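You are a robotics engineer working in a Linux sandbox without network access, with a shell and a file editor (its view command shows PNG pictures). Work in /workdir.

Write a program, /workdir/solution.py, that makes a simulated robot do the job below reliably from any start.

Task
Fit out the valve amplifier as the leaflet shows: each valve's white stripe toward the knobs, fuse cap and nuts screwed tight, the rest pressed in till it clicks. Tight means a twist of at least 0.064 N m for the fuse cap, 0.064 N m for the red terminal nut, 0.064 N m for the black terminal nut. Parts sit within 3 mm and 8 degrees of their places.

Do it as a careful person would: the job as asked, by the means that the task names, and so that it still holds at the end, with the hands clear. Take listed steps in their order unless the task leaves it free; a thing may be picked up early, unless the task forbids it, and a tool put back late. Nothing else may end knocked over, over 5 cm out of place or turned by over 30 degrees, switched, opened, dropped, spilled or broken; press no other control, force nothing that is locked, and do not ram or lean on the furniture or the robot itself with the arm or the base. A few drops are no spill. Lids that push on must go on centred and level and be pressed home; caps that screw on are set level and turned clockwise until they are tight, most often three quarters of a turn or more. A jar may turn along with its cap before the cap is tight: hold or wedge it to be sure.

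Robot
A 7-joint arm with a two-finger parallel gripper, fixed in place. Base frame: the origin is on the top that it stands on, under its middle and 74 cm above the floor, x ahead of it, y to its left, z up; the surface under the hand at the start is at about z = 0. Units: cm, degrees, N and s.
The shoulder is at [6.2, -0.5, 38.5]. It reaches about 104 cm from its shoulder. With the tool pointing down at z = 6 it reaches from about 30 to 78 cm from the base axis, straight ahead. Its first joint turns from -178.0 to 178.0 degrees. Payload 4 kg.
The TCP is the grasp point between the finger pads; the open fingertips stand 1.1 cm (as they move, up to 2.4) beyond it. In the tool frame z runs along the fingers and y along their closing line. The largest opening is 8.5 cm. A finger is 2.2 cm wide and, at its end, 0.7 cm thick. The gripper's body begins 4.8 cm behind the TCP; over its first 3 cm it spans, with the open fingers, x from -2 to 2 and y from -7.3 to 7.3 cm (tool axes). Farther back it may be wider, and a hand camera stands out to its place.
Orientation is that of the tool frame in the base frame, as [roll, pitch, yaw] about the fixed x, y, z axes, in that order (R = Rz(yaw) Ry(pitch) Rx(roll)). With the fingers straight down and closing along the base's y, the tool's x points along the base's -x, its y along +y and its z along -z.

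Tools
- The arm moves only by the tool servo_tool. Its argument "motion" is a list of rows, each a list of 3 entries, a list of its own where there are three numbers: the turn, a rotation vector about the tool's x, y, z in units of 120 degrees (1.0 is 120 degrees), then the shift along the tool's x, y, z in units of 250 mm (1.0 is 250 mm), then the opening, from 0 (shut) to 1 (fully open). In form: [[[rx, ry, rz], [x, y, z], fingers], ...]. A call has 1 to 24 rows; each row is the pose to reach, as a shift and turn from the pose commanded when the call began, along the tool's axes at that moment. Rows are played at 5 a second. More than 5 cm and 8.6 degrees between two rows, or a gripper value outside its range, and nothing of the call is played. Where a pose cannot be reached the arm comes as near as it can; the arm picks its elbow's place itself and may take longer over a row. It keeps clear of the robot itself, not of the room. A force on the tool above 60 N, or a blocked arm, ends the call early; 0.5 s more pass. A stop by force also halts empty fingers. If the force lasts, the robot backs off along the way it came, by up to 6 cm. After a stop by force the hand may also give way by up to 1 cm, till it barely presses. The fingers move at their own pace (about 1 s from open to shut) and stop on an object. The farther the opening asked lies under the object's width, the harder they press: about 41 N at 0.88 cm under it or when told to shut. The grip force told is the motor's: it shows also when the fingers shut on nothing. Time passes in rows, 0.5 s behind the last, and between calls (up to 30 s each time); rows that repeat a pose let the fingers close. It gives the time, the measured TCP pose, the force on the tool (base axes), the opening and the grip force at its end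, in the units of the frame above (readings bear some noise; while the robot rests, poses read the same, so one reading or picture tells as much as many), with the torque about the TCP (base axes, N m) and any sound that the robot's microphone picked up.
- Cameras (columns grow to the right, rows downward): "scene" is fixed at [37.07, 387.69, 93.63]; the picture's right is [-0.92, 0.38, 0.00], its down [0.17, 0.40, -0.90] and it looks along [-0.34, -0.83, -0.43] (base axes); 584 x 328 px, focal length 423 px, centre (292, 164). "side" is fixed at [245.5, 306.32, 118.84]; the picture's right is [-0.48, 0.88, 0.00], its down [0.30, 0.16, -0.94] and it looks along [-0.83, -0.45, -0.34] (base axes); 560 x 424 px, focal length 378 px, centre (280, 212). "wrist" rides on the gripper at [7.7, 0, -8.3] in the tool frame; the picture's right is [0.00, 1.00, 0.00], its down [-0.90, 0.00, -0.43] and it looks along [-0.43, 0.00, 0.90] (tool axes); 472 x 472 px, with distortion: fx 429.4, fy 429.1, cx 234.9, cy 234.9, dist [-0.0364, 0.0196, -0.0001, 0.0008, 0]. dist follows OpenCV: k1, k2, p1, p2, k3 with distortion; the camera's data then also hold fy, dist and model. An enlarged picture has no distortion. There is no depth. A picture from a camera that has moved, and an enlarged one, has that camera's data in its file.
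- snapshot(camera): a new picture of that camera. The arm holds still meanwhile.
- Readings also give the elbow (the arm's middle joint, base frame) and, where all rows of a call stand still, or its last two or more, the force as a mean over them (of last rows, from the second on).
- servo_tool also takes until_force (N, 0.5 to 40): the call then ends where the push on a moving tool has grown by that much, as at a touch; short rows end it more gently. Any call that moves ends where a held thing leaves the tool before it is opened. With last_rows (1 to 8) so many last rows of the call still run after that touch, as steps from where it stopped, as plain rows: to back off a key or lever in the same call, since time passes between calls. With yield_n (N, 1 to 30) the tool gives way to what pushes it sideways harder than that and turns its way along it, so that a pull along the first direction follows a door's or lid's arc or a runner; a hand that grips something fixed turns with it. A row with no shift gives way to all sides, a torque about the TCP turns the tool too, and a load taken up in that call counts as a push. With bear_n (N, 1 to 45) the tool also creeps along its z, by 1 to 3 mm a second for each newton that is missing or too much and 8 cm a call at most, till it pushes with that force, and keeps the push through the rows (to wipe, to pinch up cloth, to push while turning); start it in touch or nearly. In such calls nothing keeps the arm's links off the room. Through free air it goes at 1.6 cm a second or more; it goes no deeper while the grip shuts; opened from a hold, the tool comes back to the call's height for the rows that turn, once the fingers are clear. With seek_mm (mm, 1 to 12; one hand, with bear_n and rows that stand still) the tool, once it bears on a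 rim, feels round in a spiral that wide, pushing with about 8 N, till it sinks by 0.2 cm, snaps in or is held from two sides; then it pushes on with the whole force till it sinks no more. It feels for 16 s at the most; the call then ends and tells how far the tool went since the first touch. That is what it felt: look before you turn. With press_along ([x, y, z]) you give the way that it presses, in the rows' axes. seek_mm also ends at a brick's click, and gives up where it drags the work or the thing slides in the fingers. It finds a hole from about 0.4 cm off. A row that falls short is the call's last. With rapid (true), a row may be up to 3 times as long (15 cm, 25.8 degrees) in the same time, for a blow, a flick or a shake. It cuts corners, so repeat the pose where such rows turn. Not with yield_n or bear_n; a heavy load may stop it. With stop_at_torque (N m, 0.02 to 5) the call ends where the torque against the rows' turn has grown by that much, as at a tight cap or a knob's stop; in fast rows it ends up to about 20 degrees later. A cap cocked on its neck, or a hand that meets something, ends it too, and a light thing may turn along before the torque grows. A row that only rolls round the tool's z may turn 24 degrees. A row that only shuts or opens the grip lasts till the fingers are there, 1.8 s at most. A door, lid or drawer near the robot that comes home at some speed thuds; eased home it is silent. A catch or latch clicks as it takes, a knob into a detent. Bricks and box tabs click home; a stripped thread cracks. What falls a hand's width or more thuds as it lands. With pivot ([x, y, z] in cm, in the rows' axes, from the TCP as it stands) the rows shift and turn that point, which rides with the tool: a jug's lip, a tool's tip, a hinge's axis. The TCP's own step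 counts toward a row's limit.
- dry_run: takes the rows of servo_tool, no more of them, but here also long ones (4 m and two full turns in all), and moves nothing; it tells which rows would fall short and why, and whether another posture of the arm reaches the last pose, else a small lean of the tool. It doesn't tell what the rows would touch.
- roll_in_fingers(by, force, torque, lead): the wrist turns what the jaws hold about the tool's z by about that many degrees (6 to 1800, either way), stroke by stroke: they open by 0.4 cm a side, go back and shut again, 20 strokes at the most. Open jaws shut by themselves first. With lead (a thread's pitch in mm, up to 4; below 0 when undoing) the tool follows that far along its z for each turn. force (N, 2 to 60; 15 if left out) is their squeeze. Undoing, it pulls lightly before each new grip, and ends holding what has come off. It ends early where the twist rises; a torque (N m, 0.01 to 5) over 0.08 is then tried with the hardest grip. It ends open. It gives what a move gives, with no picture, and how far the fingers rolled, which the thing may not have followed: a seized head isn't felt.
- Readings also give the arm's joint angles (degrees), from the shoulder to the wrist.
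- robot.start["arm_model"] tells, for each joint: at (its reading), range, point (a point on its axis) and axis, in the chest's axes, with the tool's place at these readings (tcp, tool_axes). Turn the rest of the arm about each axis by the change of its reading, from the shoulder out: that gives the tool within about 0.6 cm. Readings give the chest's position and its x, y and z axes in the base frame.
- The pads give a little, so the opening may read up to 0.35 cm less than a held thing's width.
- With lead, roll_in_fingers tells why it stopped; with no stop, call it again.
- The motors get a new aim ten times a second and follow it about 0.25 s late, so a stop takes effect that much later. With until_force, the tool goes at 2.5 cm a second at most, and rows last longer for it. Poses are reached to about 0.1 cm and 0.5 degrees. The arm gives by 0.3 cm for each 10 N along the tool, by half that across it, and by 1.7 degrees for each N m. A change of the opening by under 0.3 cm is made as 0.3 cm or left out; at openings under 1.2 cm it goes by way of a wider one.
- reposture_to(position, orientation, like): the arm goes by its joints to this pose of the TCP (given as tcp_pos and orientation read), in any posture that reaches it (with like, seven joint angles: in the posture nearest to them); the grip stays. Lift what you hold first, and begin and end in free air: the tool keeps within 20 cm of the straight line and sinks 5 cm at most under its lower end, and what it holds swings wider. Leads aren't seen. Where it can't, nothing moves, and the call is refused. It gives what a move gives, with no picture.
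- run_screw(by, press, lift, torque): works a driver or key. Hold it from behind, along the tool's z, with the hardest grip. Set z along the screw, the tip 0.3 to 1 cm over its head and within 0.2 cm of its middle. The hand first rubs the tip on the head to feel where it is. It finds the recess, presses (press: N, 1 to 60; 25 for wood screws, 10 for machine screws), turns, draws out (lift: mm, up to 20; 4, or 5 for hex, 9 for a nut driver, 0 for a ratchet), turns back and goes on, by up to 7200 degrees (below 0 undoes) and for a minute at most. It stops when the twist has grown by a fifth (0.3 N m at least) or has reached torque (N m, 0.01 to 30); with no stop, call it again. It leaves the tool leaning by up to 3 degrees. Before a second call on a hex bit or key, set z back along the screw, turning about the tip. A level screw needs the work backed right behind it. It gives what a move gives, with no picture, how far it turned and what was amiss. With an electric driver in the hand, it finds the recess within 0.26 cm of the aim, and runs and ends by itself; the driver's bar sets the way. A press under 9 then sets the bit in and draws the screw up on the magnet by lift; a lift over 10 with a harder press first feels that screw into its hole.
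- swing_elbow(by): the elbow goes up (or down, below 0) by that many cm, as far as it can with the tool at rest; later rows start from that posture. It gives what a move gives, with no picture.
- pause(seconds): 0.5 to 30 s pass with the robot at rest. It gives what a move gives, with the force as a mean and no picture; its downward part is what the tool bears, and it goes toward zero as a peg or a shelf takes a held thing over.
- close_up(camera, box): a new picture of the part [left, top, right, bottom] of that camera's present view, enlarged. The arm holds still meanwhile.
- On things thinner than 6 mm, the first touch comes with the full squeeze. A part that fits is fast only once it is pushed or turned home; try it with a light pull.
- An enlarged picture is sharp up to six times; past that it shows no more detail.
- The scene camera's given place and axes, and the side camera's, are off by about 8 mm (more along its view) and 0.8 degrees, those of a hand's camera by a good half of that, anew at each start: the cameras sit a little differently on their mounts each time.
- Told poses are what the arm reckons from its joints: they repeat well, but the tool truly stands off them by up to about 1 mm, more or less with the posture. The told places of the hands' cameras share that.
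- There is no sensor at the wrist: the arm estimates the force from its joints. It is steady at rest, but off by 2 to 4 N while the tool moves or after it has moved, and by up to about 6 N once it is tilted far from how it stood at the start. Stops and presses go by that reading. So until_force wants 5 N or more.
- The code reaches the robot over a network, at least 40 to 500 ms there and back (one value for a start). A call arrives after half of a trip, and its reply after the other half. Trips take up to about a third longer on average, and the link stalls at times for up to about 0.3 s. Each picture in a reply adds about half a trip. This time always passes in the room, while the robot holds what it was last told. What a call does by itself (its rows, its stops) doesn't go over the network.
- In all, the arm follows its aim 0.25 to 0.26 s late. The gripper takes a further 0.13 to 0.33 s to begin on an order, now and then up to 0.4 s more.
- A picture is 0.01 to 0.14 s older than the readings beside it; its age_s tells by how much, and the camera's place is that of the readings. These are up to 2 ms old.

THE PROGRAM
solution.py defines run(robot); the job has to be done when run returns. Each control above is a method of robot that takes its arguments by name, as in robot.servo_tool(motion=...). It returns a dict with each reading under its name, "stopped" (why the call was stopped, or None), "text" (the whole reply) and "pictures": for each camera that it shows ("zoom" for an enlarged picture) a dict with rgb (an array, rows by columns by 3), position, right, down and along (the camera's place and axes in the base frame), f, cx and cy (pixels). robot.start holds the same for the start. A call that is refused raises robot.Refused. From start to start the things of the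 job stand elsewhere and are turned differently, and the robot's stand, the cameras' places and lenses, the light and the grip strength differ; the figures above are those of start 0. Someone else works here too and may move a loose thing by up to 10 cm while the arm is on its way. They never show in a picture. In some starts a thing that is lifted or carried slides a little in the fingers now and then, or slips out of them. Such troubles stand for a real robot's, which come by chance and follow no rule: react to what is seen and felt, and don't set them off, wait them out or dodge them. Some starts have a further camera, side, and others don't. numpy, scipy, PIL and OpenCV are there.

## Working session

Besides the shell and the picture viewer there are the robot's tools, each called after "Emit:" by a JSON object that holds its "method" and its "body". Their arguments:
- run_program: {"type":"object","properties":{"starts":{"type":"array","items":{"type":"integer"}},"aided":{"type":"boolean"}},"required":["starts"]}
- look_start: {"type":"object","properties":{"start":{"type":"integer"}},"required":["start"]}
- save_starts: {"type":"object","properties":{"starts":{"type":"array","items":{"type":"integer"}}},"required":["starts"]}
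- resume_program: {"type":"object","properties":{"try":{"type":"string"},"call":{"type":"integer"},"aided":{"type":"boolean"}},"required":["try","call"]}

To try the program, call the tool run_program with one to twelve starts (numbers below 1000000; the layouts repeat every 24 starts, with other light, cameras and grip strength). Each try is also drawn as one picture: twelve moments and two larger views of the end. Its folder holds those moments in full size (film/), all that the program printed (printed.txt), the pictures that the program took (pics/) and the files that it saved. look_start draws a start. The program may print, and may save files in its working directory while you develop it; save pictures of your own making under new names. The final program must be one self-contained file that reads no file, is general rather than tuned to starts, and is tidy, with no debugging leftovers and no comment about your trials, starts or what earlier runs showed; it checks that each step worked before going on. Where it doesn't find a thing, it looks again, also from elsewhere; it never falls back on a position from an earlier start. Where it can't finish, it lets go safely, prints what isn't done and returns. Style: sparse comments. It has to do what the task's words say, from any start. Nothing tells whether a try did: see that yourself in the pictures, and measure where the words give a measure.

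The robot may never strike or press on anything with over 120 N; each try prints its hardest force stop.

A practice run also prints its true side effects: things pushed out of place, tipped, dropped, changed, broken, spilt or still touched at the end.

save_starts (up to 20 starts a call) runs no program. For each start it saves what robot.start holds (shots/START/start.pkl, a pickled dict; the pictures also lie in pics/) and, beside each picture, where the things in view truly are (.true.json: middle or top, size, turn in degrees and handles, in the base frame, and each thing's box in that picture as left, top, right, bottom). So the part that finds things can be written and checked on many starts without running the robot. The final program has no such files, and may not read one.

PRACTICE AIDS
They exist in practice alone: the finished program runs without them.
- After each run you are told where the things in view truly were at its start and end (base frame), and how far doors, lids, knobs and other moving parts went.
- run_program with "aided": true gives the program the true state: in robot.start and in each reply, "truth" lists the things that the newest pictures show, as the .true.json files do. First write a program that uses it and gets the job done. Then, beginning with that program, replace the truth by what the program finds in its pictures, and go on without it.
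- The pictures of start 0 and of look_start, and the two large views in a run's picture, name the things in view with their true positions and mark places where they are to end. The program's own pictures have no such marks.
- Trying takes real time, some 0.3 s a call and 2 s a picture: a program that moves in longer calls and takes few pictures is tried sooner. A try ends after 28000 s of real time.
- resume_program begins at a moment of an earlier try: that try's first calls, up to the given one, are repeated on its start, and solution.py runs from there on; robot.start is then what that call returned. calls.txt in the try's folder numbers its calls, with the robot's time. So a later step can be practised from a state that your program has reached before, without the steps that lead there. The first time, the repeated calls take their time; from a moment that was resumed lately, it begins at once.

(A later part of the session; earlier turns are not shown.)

```bash
cd /workdir; wc src/*.py dev/*.py | tail -60
```

```text
    23     78    609 src/00_head.py
   228   1159   9050 src/10_geom.py
    70    542   3501 src/20_model.py
   111    848   6346 src/22_kinds.py
   168   1021   8264 src/30_view.py
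   253   1623  13178 src/40_arm.py
   178   1113   8805 src/50_world.py
   163   1091   8409 src/60_find.py
   147    970   7077 src/62_look.py
   151   1182   8396 src/65_plan.py
   199   1035   8377 src/70_handle.py
   105    416   3792 src/80_job.py
    21     69   1032 dev/base0.py
    22     51   1217 dev/collect.py
    93    347   6212 dev/dbg.py
    50    206   3531 dev/ex.py
    53    119   3074 dev/kin0.py
    53    174   3715 dev/meas.py
     9     35    592 dev/mont.py
    41    143   2472 dev/off.py
    30     73   1615 dev/ortho.py
    92    235   5178 dev/survey0.py
    22     90   1351 dev/tdet.py
    26    130   1656 dev/tplan.py
     7     19    441 dev/wmap.py
  2315  12769 117890 total
```

```bash
cd /workdir; cat src/00_head.py src/10_geom.py src/20_model.py src/22_kinds.py
```

```text
"""Fits out the valve amplifier. Lengths are in cm, angles in degrees, poses are 4x4 matrices."""
from collections import namedtuple
from contextlib import suppress
from functools import cache, cached_property
from itertools import product

import cv2
import numpy as np
from scipy.ndimage import distance_transform_edt, map_coordinates
from scipy.optimize import least_squares
from scipy.spatial.transform import Rotation

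EX, EY, EZ = np.eye(3)


class Trouble(Exception):
    """A step went wrong; the caller looks again and retries."""




class Missing(Trouble):
    """A thing is nowhere to be seen."""
# ---------------------------------------------------------------- geometry

def norm(v):
    return np.linalg.norm(v, axis=-1)


def unit(v):
    return v / np.maximum(norm(v), 1e-9)[..., None]


def wrap(a):
    return (a + 180) % 360 - 180


def heading(v):
    return np.degrees(np.arctan2(v[..., 1], v[..., 0]))


def angle(a, b):
    return np.degrees(np.arccos(np.clip((unit(a) * unit(b)).sum(-1), -1, 1)))


def rot(axis, deg):
    x, y, z = axis
    K = np.array([[0, -z, y], [z, 0, -x], [-y, x, 0]])
    t = np.radians(np.asarray(deg, float))[..., None, None]
    return np.eye(3) + np.sin(t) * K + (1 - np.cos(t)) * (K @ K)


def frame(p=(0, 0, 0), R=np.eye(3)):
    p = np.asarray(p, float)
    T = np.zeros(np.broadcast_shapes(p.shape[:-1], R.shape[:-2]) + (4, 4))
    T[..., :3, :3], T[..., :3, 3], T[..., 3, 3] = R, p, 1
    return T


def turn(axis, deg):
    return frame(R=rot(axis, deg))


def twist(x):
    return frame(x[:3], Rotation.from_rotvec(x[3:6], degrees=True).as_matrix())


def rotvec(R):
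    return Rotation.from_matrix(R).as_rotvec(degrees=True)


def euler(R):
    roll = heading(R[2, :0:-1])
    rest = R @ rot(EX, -roll)
    return [float(a) for a in (roll, heading(rest[2, ::-2] * [1, -1]), wrap(heading(rest[:, 1]) - 90))]


inv = np.linalg.inv


def apply(T, P):
    P = np.asarray(P, float)
    if P.ndim == 1:
        return T[..., :3, :3] @ P + T[..., :3, 3]
    return P @ np.swapaxes(T[..., :3, :3], -1, -2) + T[..., None, :3, 3]


def spaced(a, b, step):
    return np.linspace(a, b, int(np.ceil(np.linalg.norm(np.subtract(b, a)) / step)) + 1)


def lattice(xs, ys, z=0.):
    return np.stack(np.broadcast_arrays(*np.meshgrid(xs, ys), z), -1).astype(float)


def circle(r, z, n):
    t = np.arange(n) * 2 * np.pi / n
    return np.stack([r * np.cos(t), r * np.sin(t), np.full(n, float(z))], 1)


class Round:
    """A solid of revolution, as (z, r) from the bottom up; rims are the circles that show as edges."""

    def __init__(self, profile, colour=None, rims=None, at=(0, 0), sides=True):
        self.z, self.r = np.array(profile, float).T
        self.colour, self.at, self.sides = colour, np.array([*at, 0.]), sides
        self.rims = [profile[0], profile[-1]] if rims is None else rims
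        self.centre = self.at + EZ * (self.z[0] + self.z[-1]) / 2
        self.extent = np.array([self.r.max(), self.r.max(), (self.z[-1] - self.z[0]) / 2])

    def distance(self, P):
        z = P[..., 2]
        a = np.hypot(P[..., 0] - self.at[0], P[..., 1] - self.at[1]) - np.interp(z, self.z, self.r)
        b = np.maximum(self.z[0] - z, z - self.z[-1])
        return np.minimum(np.maximum(a, b), 0) + np.hypot(np.maximum(a, 0), np.maximum(b, 0))

    def skin(self, step):
        """Surface points with their normals and areas."""
        line = np.array([(self.z[0], 0), *zip(self.z, self.r), (self.z[-1], 0)])
        P, N, A = [], [], []
        for a, b in zip(line, line[1:]):
            cuts = spaced(a, b, step)
            dz, dr = unit(b - a)
            for z, r in (cuts[1:] + cuts[:-1]) / 2:
                n = max(3, int(2 * np.pi * r / step))
                P.append(circle(r, z, n))
                N.append(circle(dz, -dr, n))
                A.append(np.full(n, 2 * np.pi * r / n * norm(b - a) / (len(cuts) - 1)))
        return np.vstack(P) + self.at, np.vstack(N), np.hstack(A)

    def hull(self, step):
        z = np.union1d(spaced(self.z[0], self.z[-1], step), [self.z[self.r.argmax()]])
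        return np.vstack([circle(r, h, max(6, int(2 * np.pi * r / step) // 4 * 4 + 4))
                          for h, r in zip(z, np.interp(z, self.z, self.r))]) + self.at

    def edges(self, eye, step):
        """Points and tangents of the rims and of the outline seen from eye."""
        P, D = [np.zeros((0, 3))], [np.zeros((0, 3))]
        for z, r in self.rims:
            ring = circle(r, z, max(8, int(2 * np.pi * r / step)))
            P.append(ring)
            D.append(unit(np.cross(EZ, ring)))
        eye = eye - self.at
        for k in range(len(self.z) - 1 if self.sides else 0):
            dz, dr = self.z[k + 1] - self.z[k], self.r[k + 1] - self.r[k]
            c = (self.r[k] + dr / dz * (eye[2] - self.z[k])) / max(norm(eye[:2]), 1e-6)
            if abs(c) < 1 and dz > step:
                for side in (-1, 1):
                    out = rot(EZ, heading(eye) + side * np.degrees(np.arccos(c)))[:, 0]
                    cuts = spaced(out * self.r[k] + EZ * self.z[k], out * self.r[k + 1] + EZ * self.z[k + 1], step)
                    P.append((cuts[1:] + cuts[:-1]) / 2)
                    D.append(unit(np.diff(cuts, axis=0)))
        return np.vstack(P) + self.at, np.vstack(D)


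class Block:
    """A box between two corners, in the frame T; its edges are rounded by bevel."""

    def __init__(self, low, high, colour=None, T=np.eye(4), bevel=0.):
        self.half = np.abs(np.subtract(high, low)) / 2
        self.T = T @ frame(np.add(low, high) / 2)
        self.colour, self.bevel = colour, bevel
        self.centre, self.extent = self.T[:3, 3], np.abs(self.T[:3, :3]) @ self.half

    def distance(self, P):
        d = np.abs((P - self.centre) @ self.T[:3, :3]) - self.half + self.bevel
        return np.minimum(d.max(-1), 0) + norm(np.maximum(d, 0)) - self.bevel

    def _grid(self, axes):
        return np.stack(np.meshgrid(*axes, indexing="ij"), -1).reshape(-1, 3)

    def skin(self, step):
        cuts = [spaced(-h, h, step) for h in self.half]
        P, N, A = [], [], []
        for k in range(3):
            for side in (-1, 1):
                face = self._grid([[side * self.half[k]] if j == k else (c[1:] + c[:-1]) / 2
                                   for j, c in enumerate(cuts)])
                P.append(face)
                N.append(np.tile(side * self.T[:3, k], (len(face), 1)))
                A.append(np.full(len(face), 4 * self.half.prod() / self.half[k] / len(face)))
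        return apply(self.T, np.vstack(P)), np.vstack(N), np.hstack(A)

    def hull(self, step):
        P = self._grid([spaced(-h, h, step) for h in self.half])
        return apply(self.T, P[(np.abs(P) > self.half - 1e-6).any(1)])

    def hit(self, eye, rays):
        """How many times each ray's length it is from eye to the box."""
        eye, rays = apply(inv(self.T), eye), rays @ self.T[:3, :3] + 1e-9
        a, b = (-self.half - eye) / rays, (self.half - eye) / rays
        near, far = np.minimum(a, b).max(-1), np.maximum(a, b).min(-1)
        return np.where((near < far) & (near > 0), near, np.inf)

    def edges(self, eye, step):
        eye = apply(inv(self.T), eye)
        core = self.half - self.bevel
        P, D = [], []
        for k, along in enumerate(np.eye(3)):
            for corner in self._grid([[0] if j == k else [-1, 1] for j in range(3)]):
                facing = ((eye - corner * self.half) * corner > 0).sum()
                out = unit(np.cross(along, eye - corner * core)) if facing == 1 else unit(corner)
                cuts = spaced(-core[k], core[k], step)
                mid = (cuts[1:] + cuts[:-1])[:, None] / 2
                P.append(corner * core + out * np.sign(out @ corner) * self.bevel + mid * along)
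                D.append(np.tile(self.T[:3, k], (len(mid), 1)))
        return apply(self.T, np.vstack(P)), np.vstack(D)


def within(P, centre, extent):
    """The indices of the points that are inside a box."""
    k = np.nonzero(np.abs(P[:, 2] - centre[2]) < extent[2])[0]
    for j in (0, 1):
        k = k[np.abs(P[k, j] - centre[j]) < extent[j]]
    return k


class Body:
    """Solids that move as one."""

    def __init__(self, solids, pose=np.eye(4)):
        self.solids, self.pose = solids, pose
        corners = np.array([s.centre + side * s.extent for s in solids for side in (-1, 1)] or [EZ])
        self.centre, self.extent = (corners.max(0) + corners.min(0)) / 2, np.ptp(corners, axis=0) / 2

    def distance(self, P, reach=3.):
        """How far the points are from the body; anything beyond reach reads as reach."""
        flat = P.reshape(-1, 3)
        d = np.full(len(flat), reach, float)
        close = within(flat, apply(self.pose, self.centre), np.abs(self.pose[:3, :3]) @ self.extent + reach)
        if len(close):
            L = apply(inv(self.pose), flat[close])
            for s in self.solids:
                near = within(L, s.centre, s.extent + reach)
                if len(near):
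                    d[close[near]] = np.minimum(d[close[near]], s.distance(L[near]))
        return d.reshape(P.shape[:-1])


def hidden(P, eye, bodies):
    """Which of the points are out of sight from eye."""
    way = np.r_[np.arange(.15, 2, .15), np.arange(2, norm(eye - P).max(), .5)]
    rays = P[:, None] + np.minimum(way, norm(eye - P)[:, None] - 2)[..., None] * unit(eye - P)[:, None]
    lost = np.zeros(len(P), bool)
    for body in bodies:
        if not lost.all():
            opaque = Body([s for s in body.solids if s.colour != "glass"], body.pose)
            lost[~lost] = opaque.distance(rays[~lost], .1).min(1) < -.035
    return lost


# ---------------------------------------------------------------- the hand, the amplifier and its parts

OPEN = 8.5


def tip(opening):
    """How far the fingertips stand beyond the TCP."""
    return np.sqrt(5.71 ** 2 - (opening / 2 - .49) ** 2) - 3.25


def bar(a, b, half, wide):
    """A link of a finger between two points (y, z)."""
    along = np.subtract(b, a)
    return Block((-wide, -.6 * half, -half), (wide, norm(along) + .6 * half, half), T=frame((0, *a), rot(EX, heading(along))))


@cache
def finger_solids(opening):
    """The two pads, then the links behind them."""
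    y, z = opening / 2, tip(opening)
    crank = (3.06, -8.4) + 3.21 * rot(EZ, 30 - np.degrees(np.arcsin((y - .49) / 5.71)))[:2, 0]
    links = [((y + .85, z - 2.4), (y + 2.55, z - 5.1), .55, 1.35), ((y + 2.55, z - 5.1), crank, .55, 1.35),
             (crank, (3.06, -8.4), .65, 1.35), ((y + .75, z - 4.45), (1.32, -7.8), .55, 1.95)]
    return [Block((-1.1, side * y, z), (1.1, side * (y + .78), z - 3.75)) for side in (-1, 1)] + [
        bar(np.multiply(a, (side, 1)), np.multiply(b, (side, 1)), *size) for a, b, *size in links for side in (-1, 1)]


WRIST = [Block((-2, -3.8, -10.5), (2, 3.8, -6)), Round([(-28, 4), (-10, 4), (-7.8, 3.6)]),
         Block((-5.6, -2, -12.5), (-3, 2, -8.5)), Block((3.5, -1.3, -12), (9.7, 1.3, -7.8)),
         Block((3, -4.6, -16.5), (7.7, 4.6, -13.5))]


@cache
def hand_balls(opening):
    """Points on the hand, and the room that each of them needs."""
    fingers = finger_solids(opening)
    shells = [(s.hull(.6), .1) for s in fingers[:2]] + [(s.hull(1.2), .2) for s in fingers[2:]]
    shells += [(s.hull(2), .5) for s in WRIST]
    P = np.vstack([p for p, _ in shells])
    outside = Body(fingers + WRIST).distance(P) > -.1
    return P[outside], np.hstack([np.full(len(p), r) for p, r in shells])[outside]


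STAND = Body([Block((-9, -13, 7), (12, 22, 10)), Round([(0, 10.3), (7, 10.3)]), Round([(10, 5), (44, 5.5)], at=(6, 0)),
              Round([(10, 4.5), (12, 4.5), (12.1, 3), (110, 3)], at=(-6, 17.5))])

# The amplifier's frame has x to the right and y toward the back; the knobs are at -y.
DECK, FRONT = 5.6, -6.8
SOCKETS = [(6.6 * k, -.4) for k in range(-2, 3)]
RINGS, CORES = [(-4, 6.2), (4, 6.2)], [(-12.5, 6.2), (12.5, 6.2)]
HOLES = np.array([(x + side * dx, y + dy, 7) for x, y in SOCKETS for side in (-1, 1)
                  for dx, dy in ((.557, .586), (.595, -.572))])


def post(x, *steps):
    return [Round([(DECK, r), (z, r)], at=(x, FRONT), rims=[(z, r)]) for z, r in steps]


CHASSIS = [Block((-17, -10, 0), (17, 10, DECK), bevel=.1),
           *[Block((x - 2.45, y - 2.65, 5), (x + 2.45, y + 2.65, 10.6), bevel=.15) for x, y in CORES],
           *[Round([(DECK, 1.75), (7, 1.75)], at=at) for at in SOCKETS],
           *[Round([(DECK, 2.15), (6.9, 2.15)], at=at, rims=[(DECK, 2.15), (6.9, 2.15), (6.9, 1.8)]) for at in RINGS],
           *post(-14, (7.1, .85), (7.8, .6)), *post(-9.2, (5.9, .9), (6.7, .5)),
           *post(-3.3, (6.95, .3)), *post(3, (6.95, .3)),
           *post(9, (6.1, .875), (7.2, .275)), *post(13.8, (6.1, .875), (7.2, .275))]
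*PITS, FUSE_PIT = np.array([(x, y, 0) for x in (-6.8, 0, 6.8) for y in (3.6, -3.6)])
HOLDER = [Block((-9.3, -6.1, 0), (9.3, 6.1, 1.6)),
          *[Round([(1, 1.03), (1.6, 1.03)], at=at[:2], rims=[(1.6, 1.03)], sides=False) for at in PITS]]
SLOPE = frame((0, -9.65, .2), rot(EX, 54))
LEAFLET = [Block((-21, 0, -.2), (21, 32.5, 0), T=SLOPE), Block((-21, 0, -14), (21, 32.5, -.2), T=SLOPE)]
# Brightness, red over green and green over blue, as logarithms beside the bench's wood: means and spreads.
SHADES = {"red": [(-.7, .76, -.22), (.35, .17, .08)], "blue": [(-.45, -.52, -.77), (.4, .14, .13)],
          "green": [(0, -.88, .24), (.35, .2, .15)], "brown": [(-.65, .14, -.26), (.25, .09, .055)],
          "grey": [(-.35, -.2, -.34), (.12, .045, .05)], "black": [(-.85, -.16, -.28), (.22, .06, .07)],
          "silver": [(.3, -.19, -.31), (.33, .045, .055)], "glass": [(-.12, -.17, -.27), (.25, .045, .06)],
          "dark": [(-1.5, -.13, -.3), (.5, .07, .08)], "wood": [(-.1, .01, .01), (.4, .04, .045)]}
COLOURS = list(SHADES)


class Skin:
    """The painted outside of some solids, as points. Shiny sides mirror the bench."""

    def __init__(self, solids, step, shiny=False):
        patches = [(*s.skin(step), s.colour) for s in solids if s.colour]
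        P, N, A = (np.concatenate([patch[k] for patch in patches]) for k in range(3))
        paint = np.hstack([[COLOURS.index(patch[3])] * len(patch[0]) for patch in patches])
        bare = Body(solids).distance(P + .005 * N) > 0
        self.points, self.normals, self.paint, self.shiny = P[bare], N[bare], paint[bare], shiny
        self.area, self.middle = A[bare].sum(), P.mean(0)
        self.weights = A[bare]


class Kind:
    """A sort of part. Its frame has z up its axis from the bottom; a valve's stripe is at -y.

    holds are the heights on the axis to grip it at, the best first; home is the height of its bottom when it is
    fitted, and entry the height at which it can first touch its seat. Lying down, its top is raised by lean.
    """

    def __init__(self, name, solids, holds, home, entry, thread=False, keyed=False, shiny=False, lean=0, paint=None):
        self.name, self.solids, self.holds, self.home, self.entry = name, solids, holds, home, entry
        self.thread, self.keyed, self.lean, self.round = thread, keyed, lean, isinstance(solids[0], Round)
        self.hull = np.vstack([s.hull(.8) for s in solids])
        self.height, self.radius = self.hull[:, 2].max(), norm(self.hull[:, :2]).max()
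        self.colours = sorted({s.colour for s in paint or solids} - {None})
        self.skin = Skin(paint or solids, np.clip(self.radius / 3, .2, .9), shiny)
        self.spins = np.arange(0, 360, 18 if keyed else 15 if self.round else 180)

    def rest(self, tilt):
        """Its pose on a level top: upright (0), lying with its top toward x (90) or upside down (180)."""
        T = turn(EY, tilt - self.lean * (tilt == 90)) @ frame(-self.solids[0].centre)
        return frame(-EZ * apply(T, self.hull)[:, 2].min()) @ T

    def width(self, height, spin):
        if self.round:
            return 2 * max(np.interp(height, s.z, s.r, 0, 0) for s in self.solids)
        return 2 * self.solids[0].half[0 if spin else 1]


def valve(name, colour, base, lean, glass):
    solids = [Round([(1.2, base), (3.6, base)], colour), Round(glass, "glass", rims=[]),
              Round([(0, .95), (1.2, .95)], rims=[], sides=False)]
    (top, _), widest = glass[-1], glass[1][1]
    inside = [Round([(3.6, base), (3.7, base)]), Round([(4.6, .45 * widest), (.55 * top + 2.7, .45 * widest)], "glass"),
              Round([(top - .7, .65 * widest), (top - .2, .5 * widest)], "silver")]
    return Kind(name, solids, [(glass[1][0] + glass[2][0]) / 2, 2.4], 5.95, 7, keyed=True, lean=lean, paint=solids[:1] + inside)


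def knob(name, r, disc, top):
    return Kind(name, [Round([(0, r), (top - .13, r)], "brown"), Round([(1.6, disc), (top, disc)], "silver", [(top, disc)])],
                [1], 5.9, 6.95)


def domed(name, colour, r, rim, top, home, entry, thread=True):
    solids = [Round([(0, r), (rim, r), (top, .4 * r)], colour, [(0, r), (rim, r)])]
    return Kind(name, solids, [rim * .6], home, entry, thread)


COVER = Kind("transformer cover", [Block((-2.8, -3, 0), (2.8, 3, 5.8), "brown", bevel=.2)], [3.8, 4.6], DECK, 10.6,
             shiny=True)
CAPACITOR = Kind("capacitor", [Round([(0, 1.75), (6.2, 1.75)], "blue"), Round([(4.7, 1.76), (5.1, 1.76)], "silver"),
                               Round([(6.1, 1.55), (6.21, 1.55)], "silver", rims=[])], [4, 3, 5], DECK, 6.9)
FUSE = Kind("fuse", [Round([(0, .3), (3.2, .3)], "silver")], [2.75, 1.6], 5.8, 7.8)
CAP = domed("fuse cap", "grey", 1.1, 2.165, 2.3, 7.15, 9)
RED = domed("red terminal nut", "red", .945, 1.55, 1.7, 6.25, 7.2)
BLACK = domed("black terminal nut", "black", .945, 1.55, 1.7, 6.25, 7.2)
LENS = domed("lamp lens", "green", .9, 1.07, 1.5, 6.05, 6.7, False)
VOLUME, TONE = knob("large knob", 1.69, 1.106, 1.83), knob("small knob", 1.19, .786, 1.79)
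SMALL = valve("small valve", "red", 1.45, -1, [(3.6, 1.35), (5.4, 1.42), (6.2, 1.42), (7.7, 1.2), (8.3, .6), (8.4, .2)])
MEDIUM = valve("medium valve", "blue", 1.55, 2, [(3.6, 1.45), (5.9, 1.87), (7, 1.87), (9.1, 1.57), (9.8, .9), (10, .3)])
LARGE = valve("large valve", "brown", 1.65, 4.5,
              [(3.6, 1.55), (6.9, 2.22), (8.2, 2.22), (10.7, 1.85), (11.5, 1.05), (11.7, .3)])
CAN = [Round([(0, 2.05), (9.8, 2.05)], "silver"), Round([(9.7, 1.2), (9.81, 1.2)], "dark", [(9.81, 1.2)], sides=False)]
SHIELD = Kind("valve shield", CAN[:1], [7.2, 5, 8.5, 2.6], DECK, 14.4, shiny=True, paint=CAN)
PITCH, THREAD = .15, .45
LOOKALIKES = {CAP: BLACK, BLACK: CAP, VOLUME: TONE, TONE: VOLUME}

# The leaflet's order.
STEPS = [(COVER, CORES[0]), (COVER, CORES[1]), (CAPACITOR, RINGS[0]), (CAPACITOR, RINGS[1]),
         (FUSE, (-14, FRONT)), (CAP, (-14, FRONT)), (RED, (9, FRONT)), (BLACK, (13.8, FRONT)),
         (LENS, (-9.2, FRONT)), (VOLUME, (-3.3, FRONT)), (TONE, (3, FRONT)),
         (SMALL, SOCKETS[0]), (SMALL, SOCKETS[4]), (SHIELD, SOCKETS[0]), (SHIELD, SOCKETS[4]),
         (MEDIUM, SOCKETS[2]), (LARGE, SOCKETS[1]), (LARGE, SOCKETS[3])]
KINDS = list(dict.fromkeys(kind for kind, _ in STEPS))


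class Part(Body):
    """A part where it was last seen. keyed tells that a valve's turn about its axis is known."""

    def __init__(self, kind, pose, score=0.):
        super().__init__(kind.solids, pose)
        self.kind, self.score, self.keyed, self.checked = kind, score, False, False
        self.seat = self.grasp = self.width = None

    @property
    def middle(self):
        return apply(self.pose, EZ * self.kind.height / 2)

    @property
    def tilt(self):
        return angle(self.pose[:3, 2], EZ)
```

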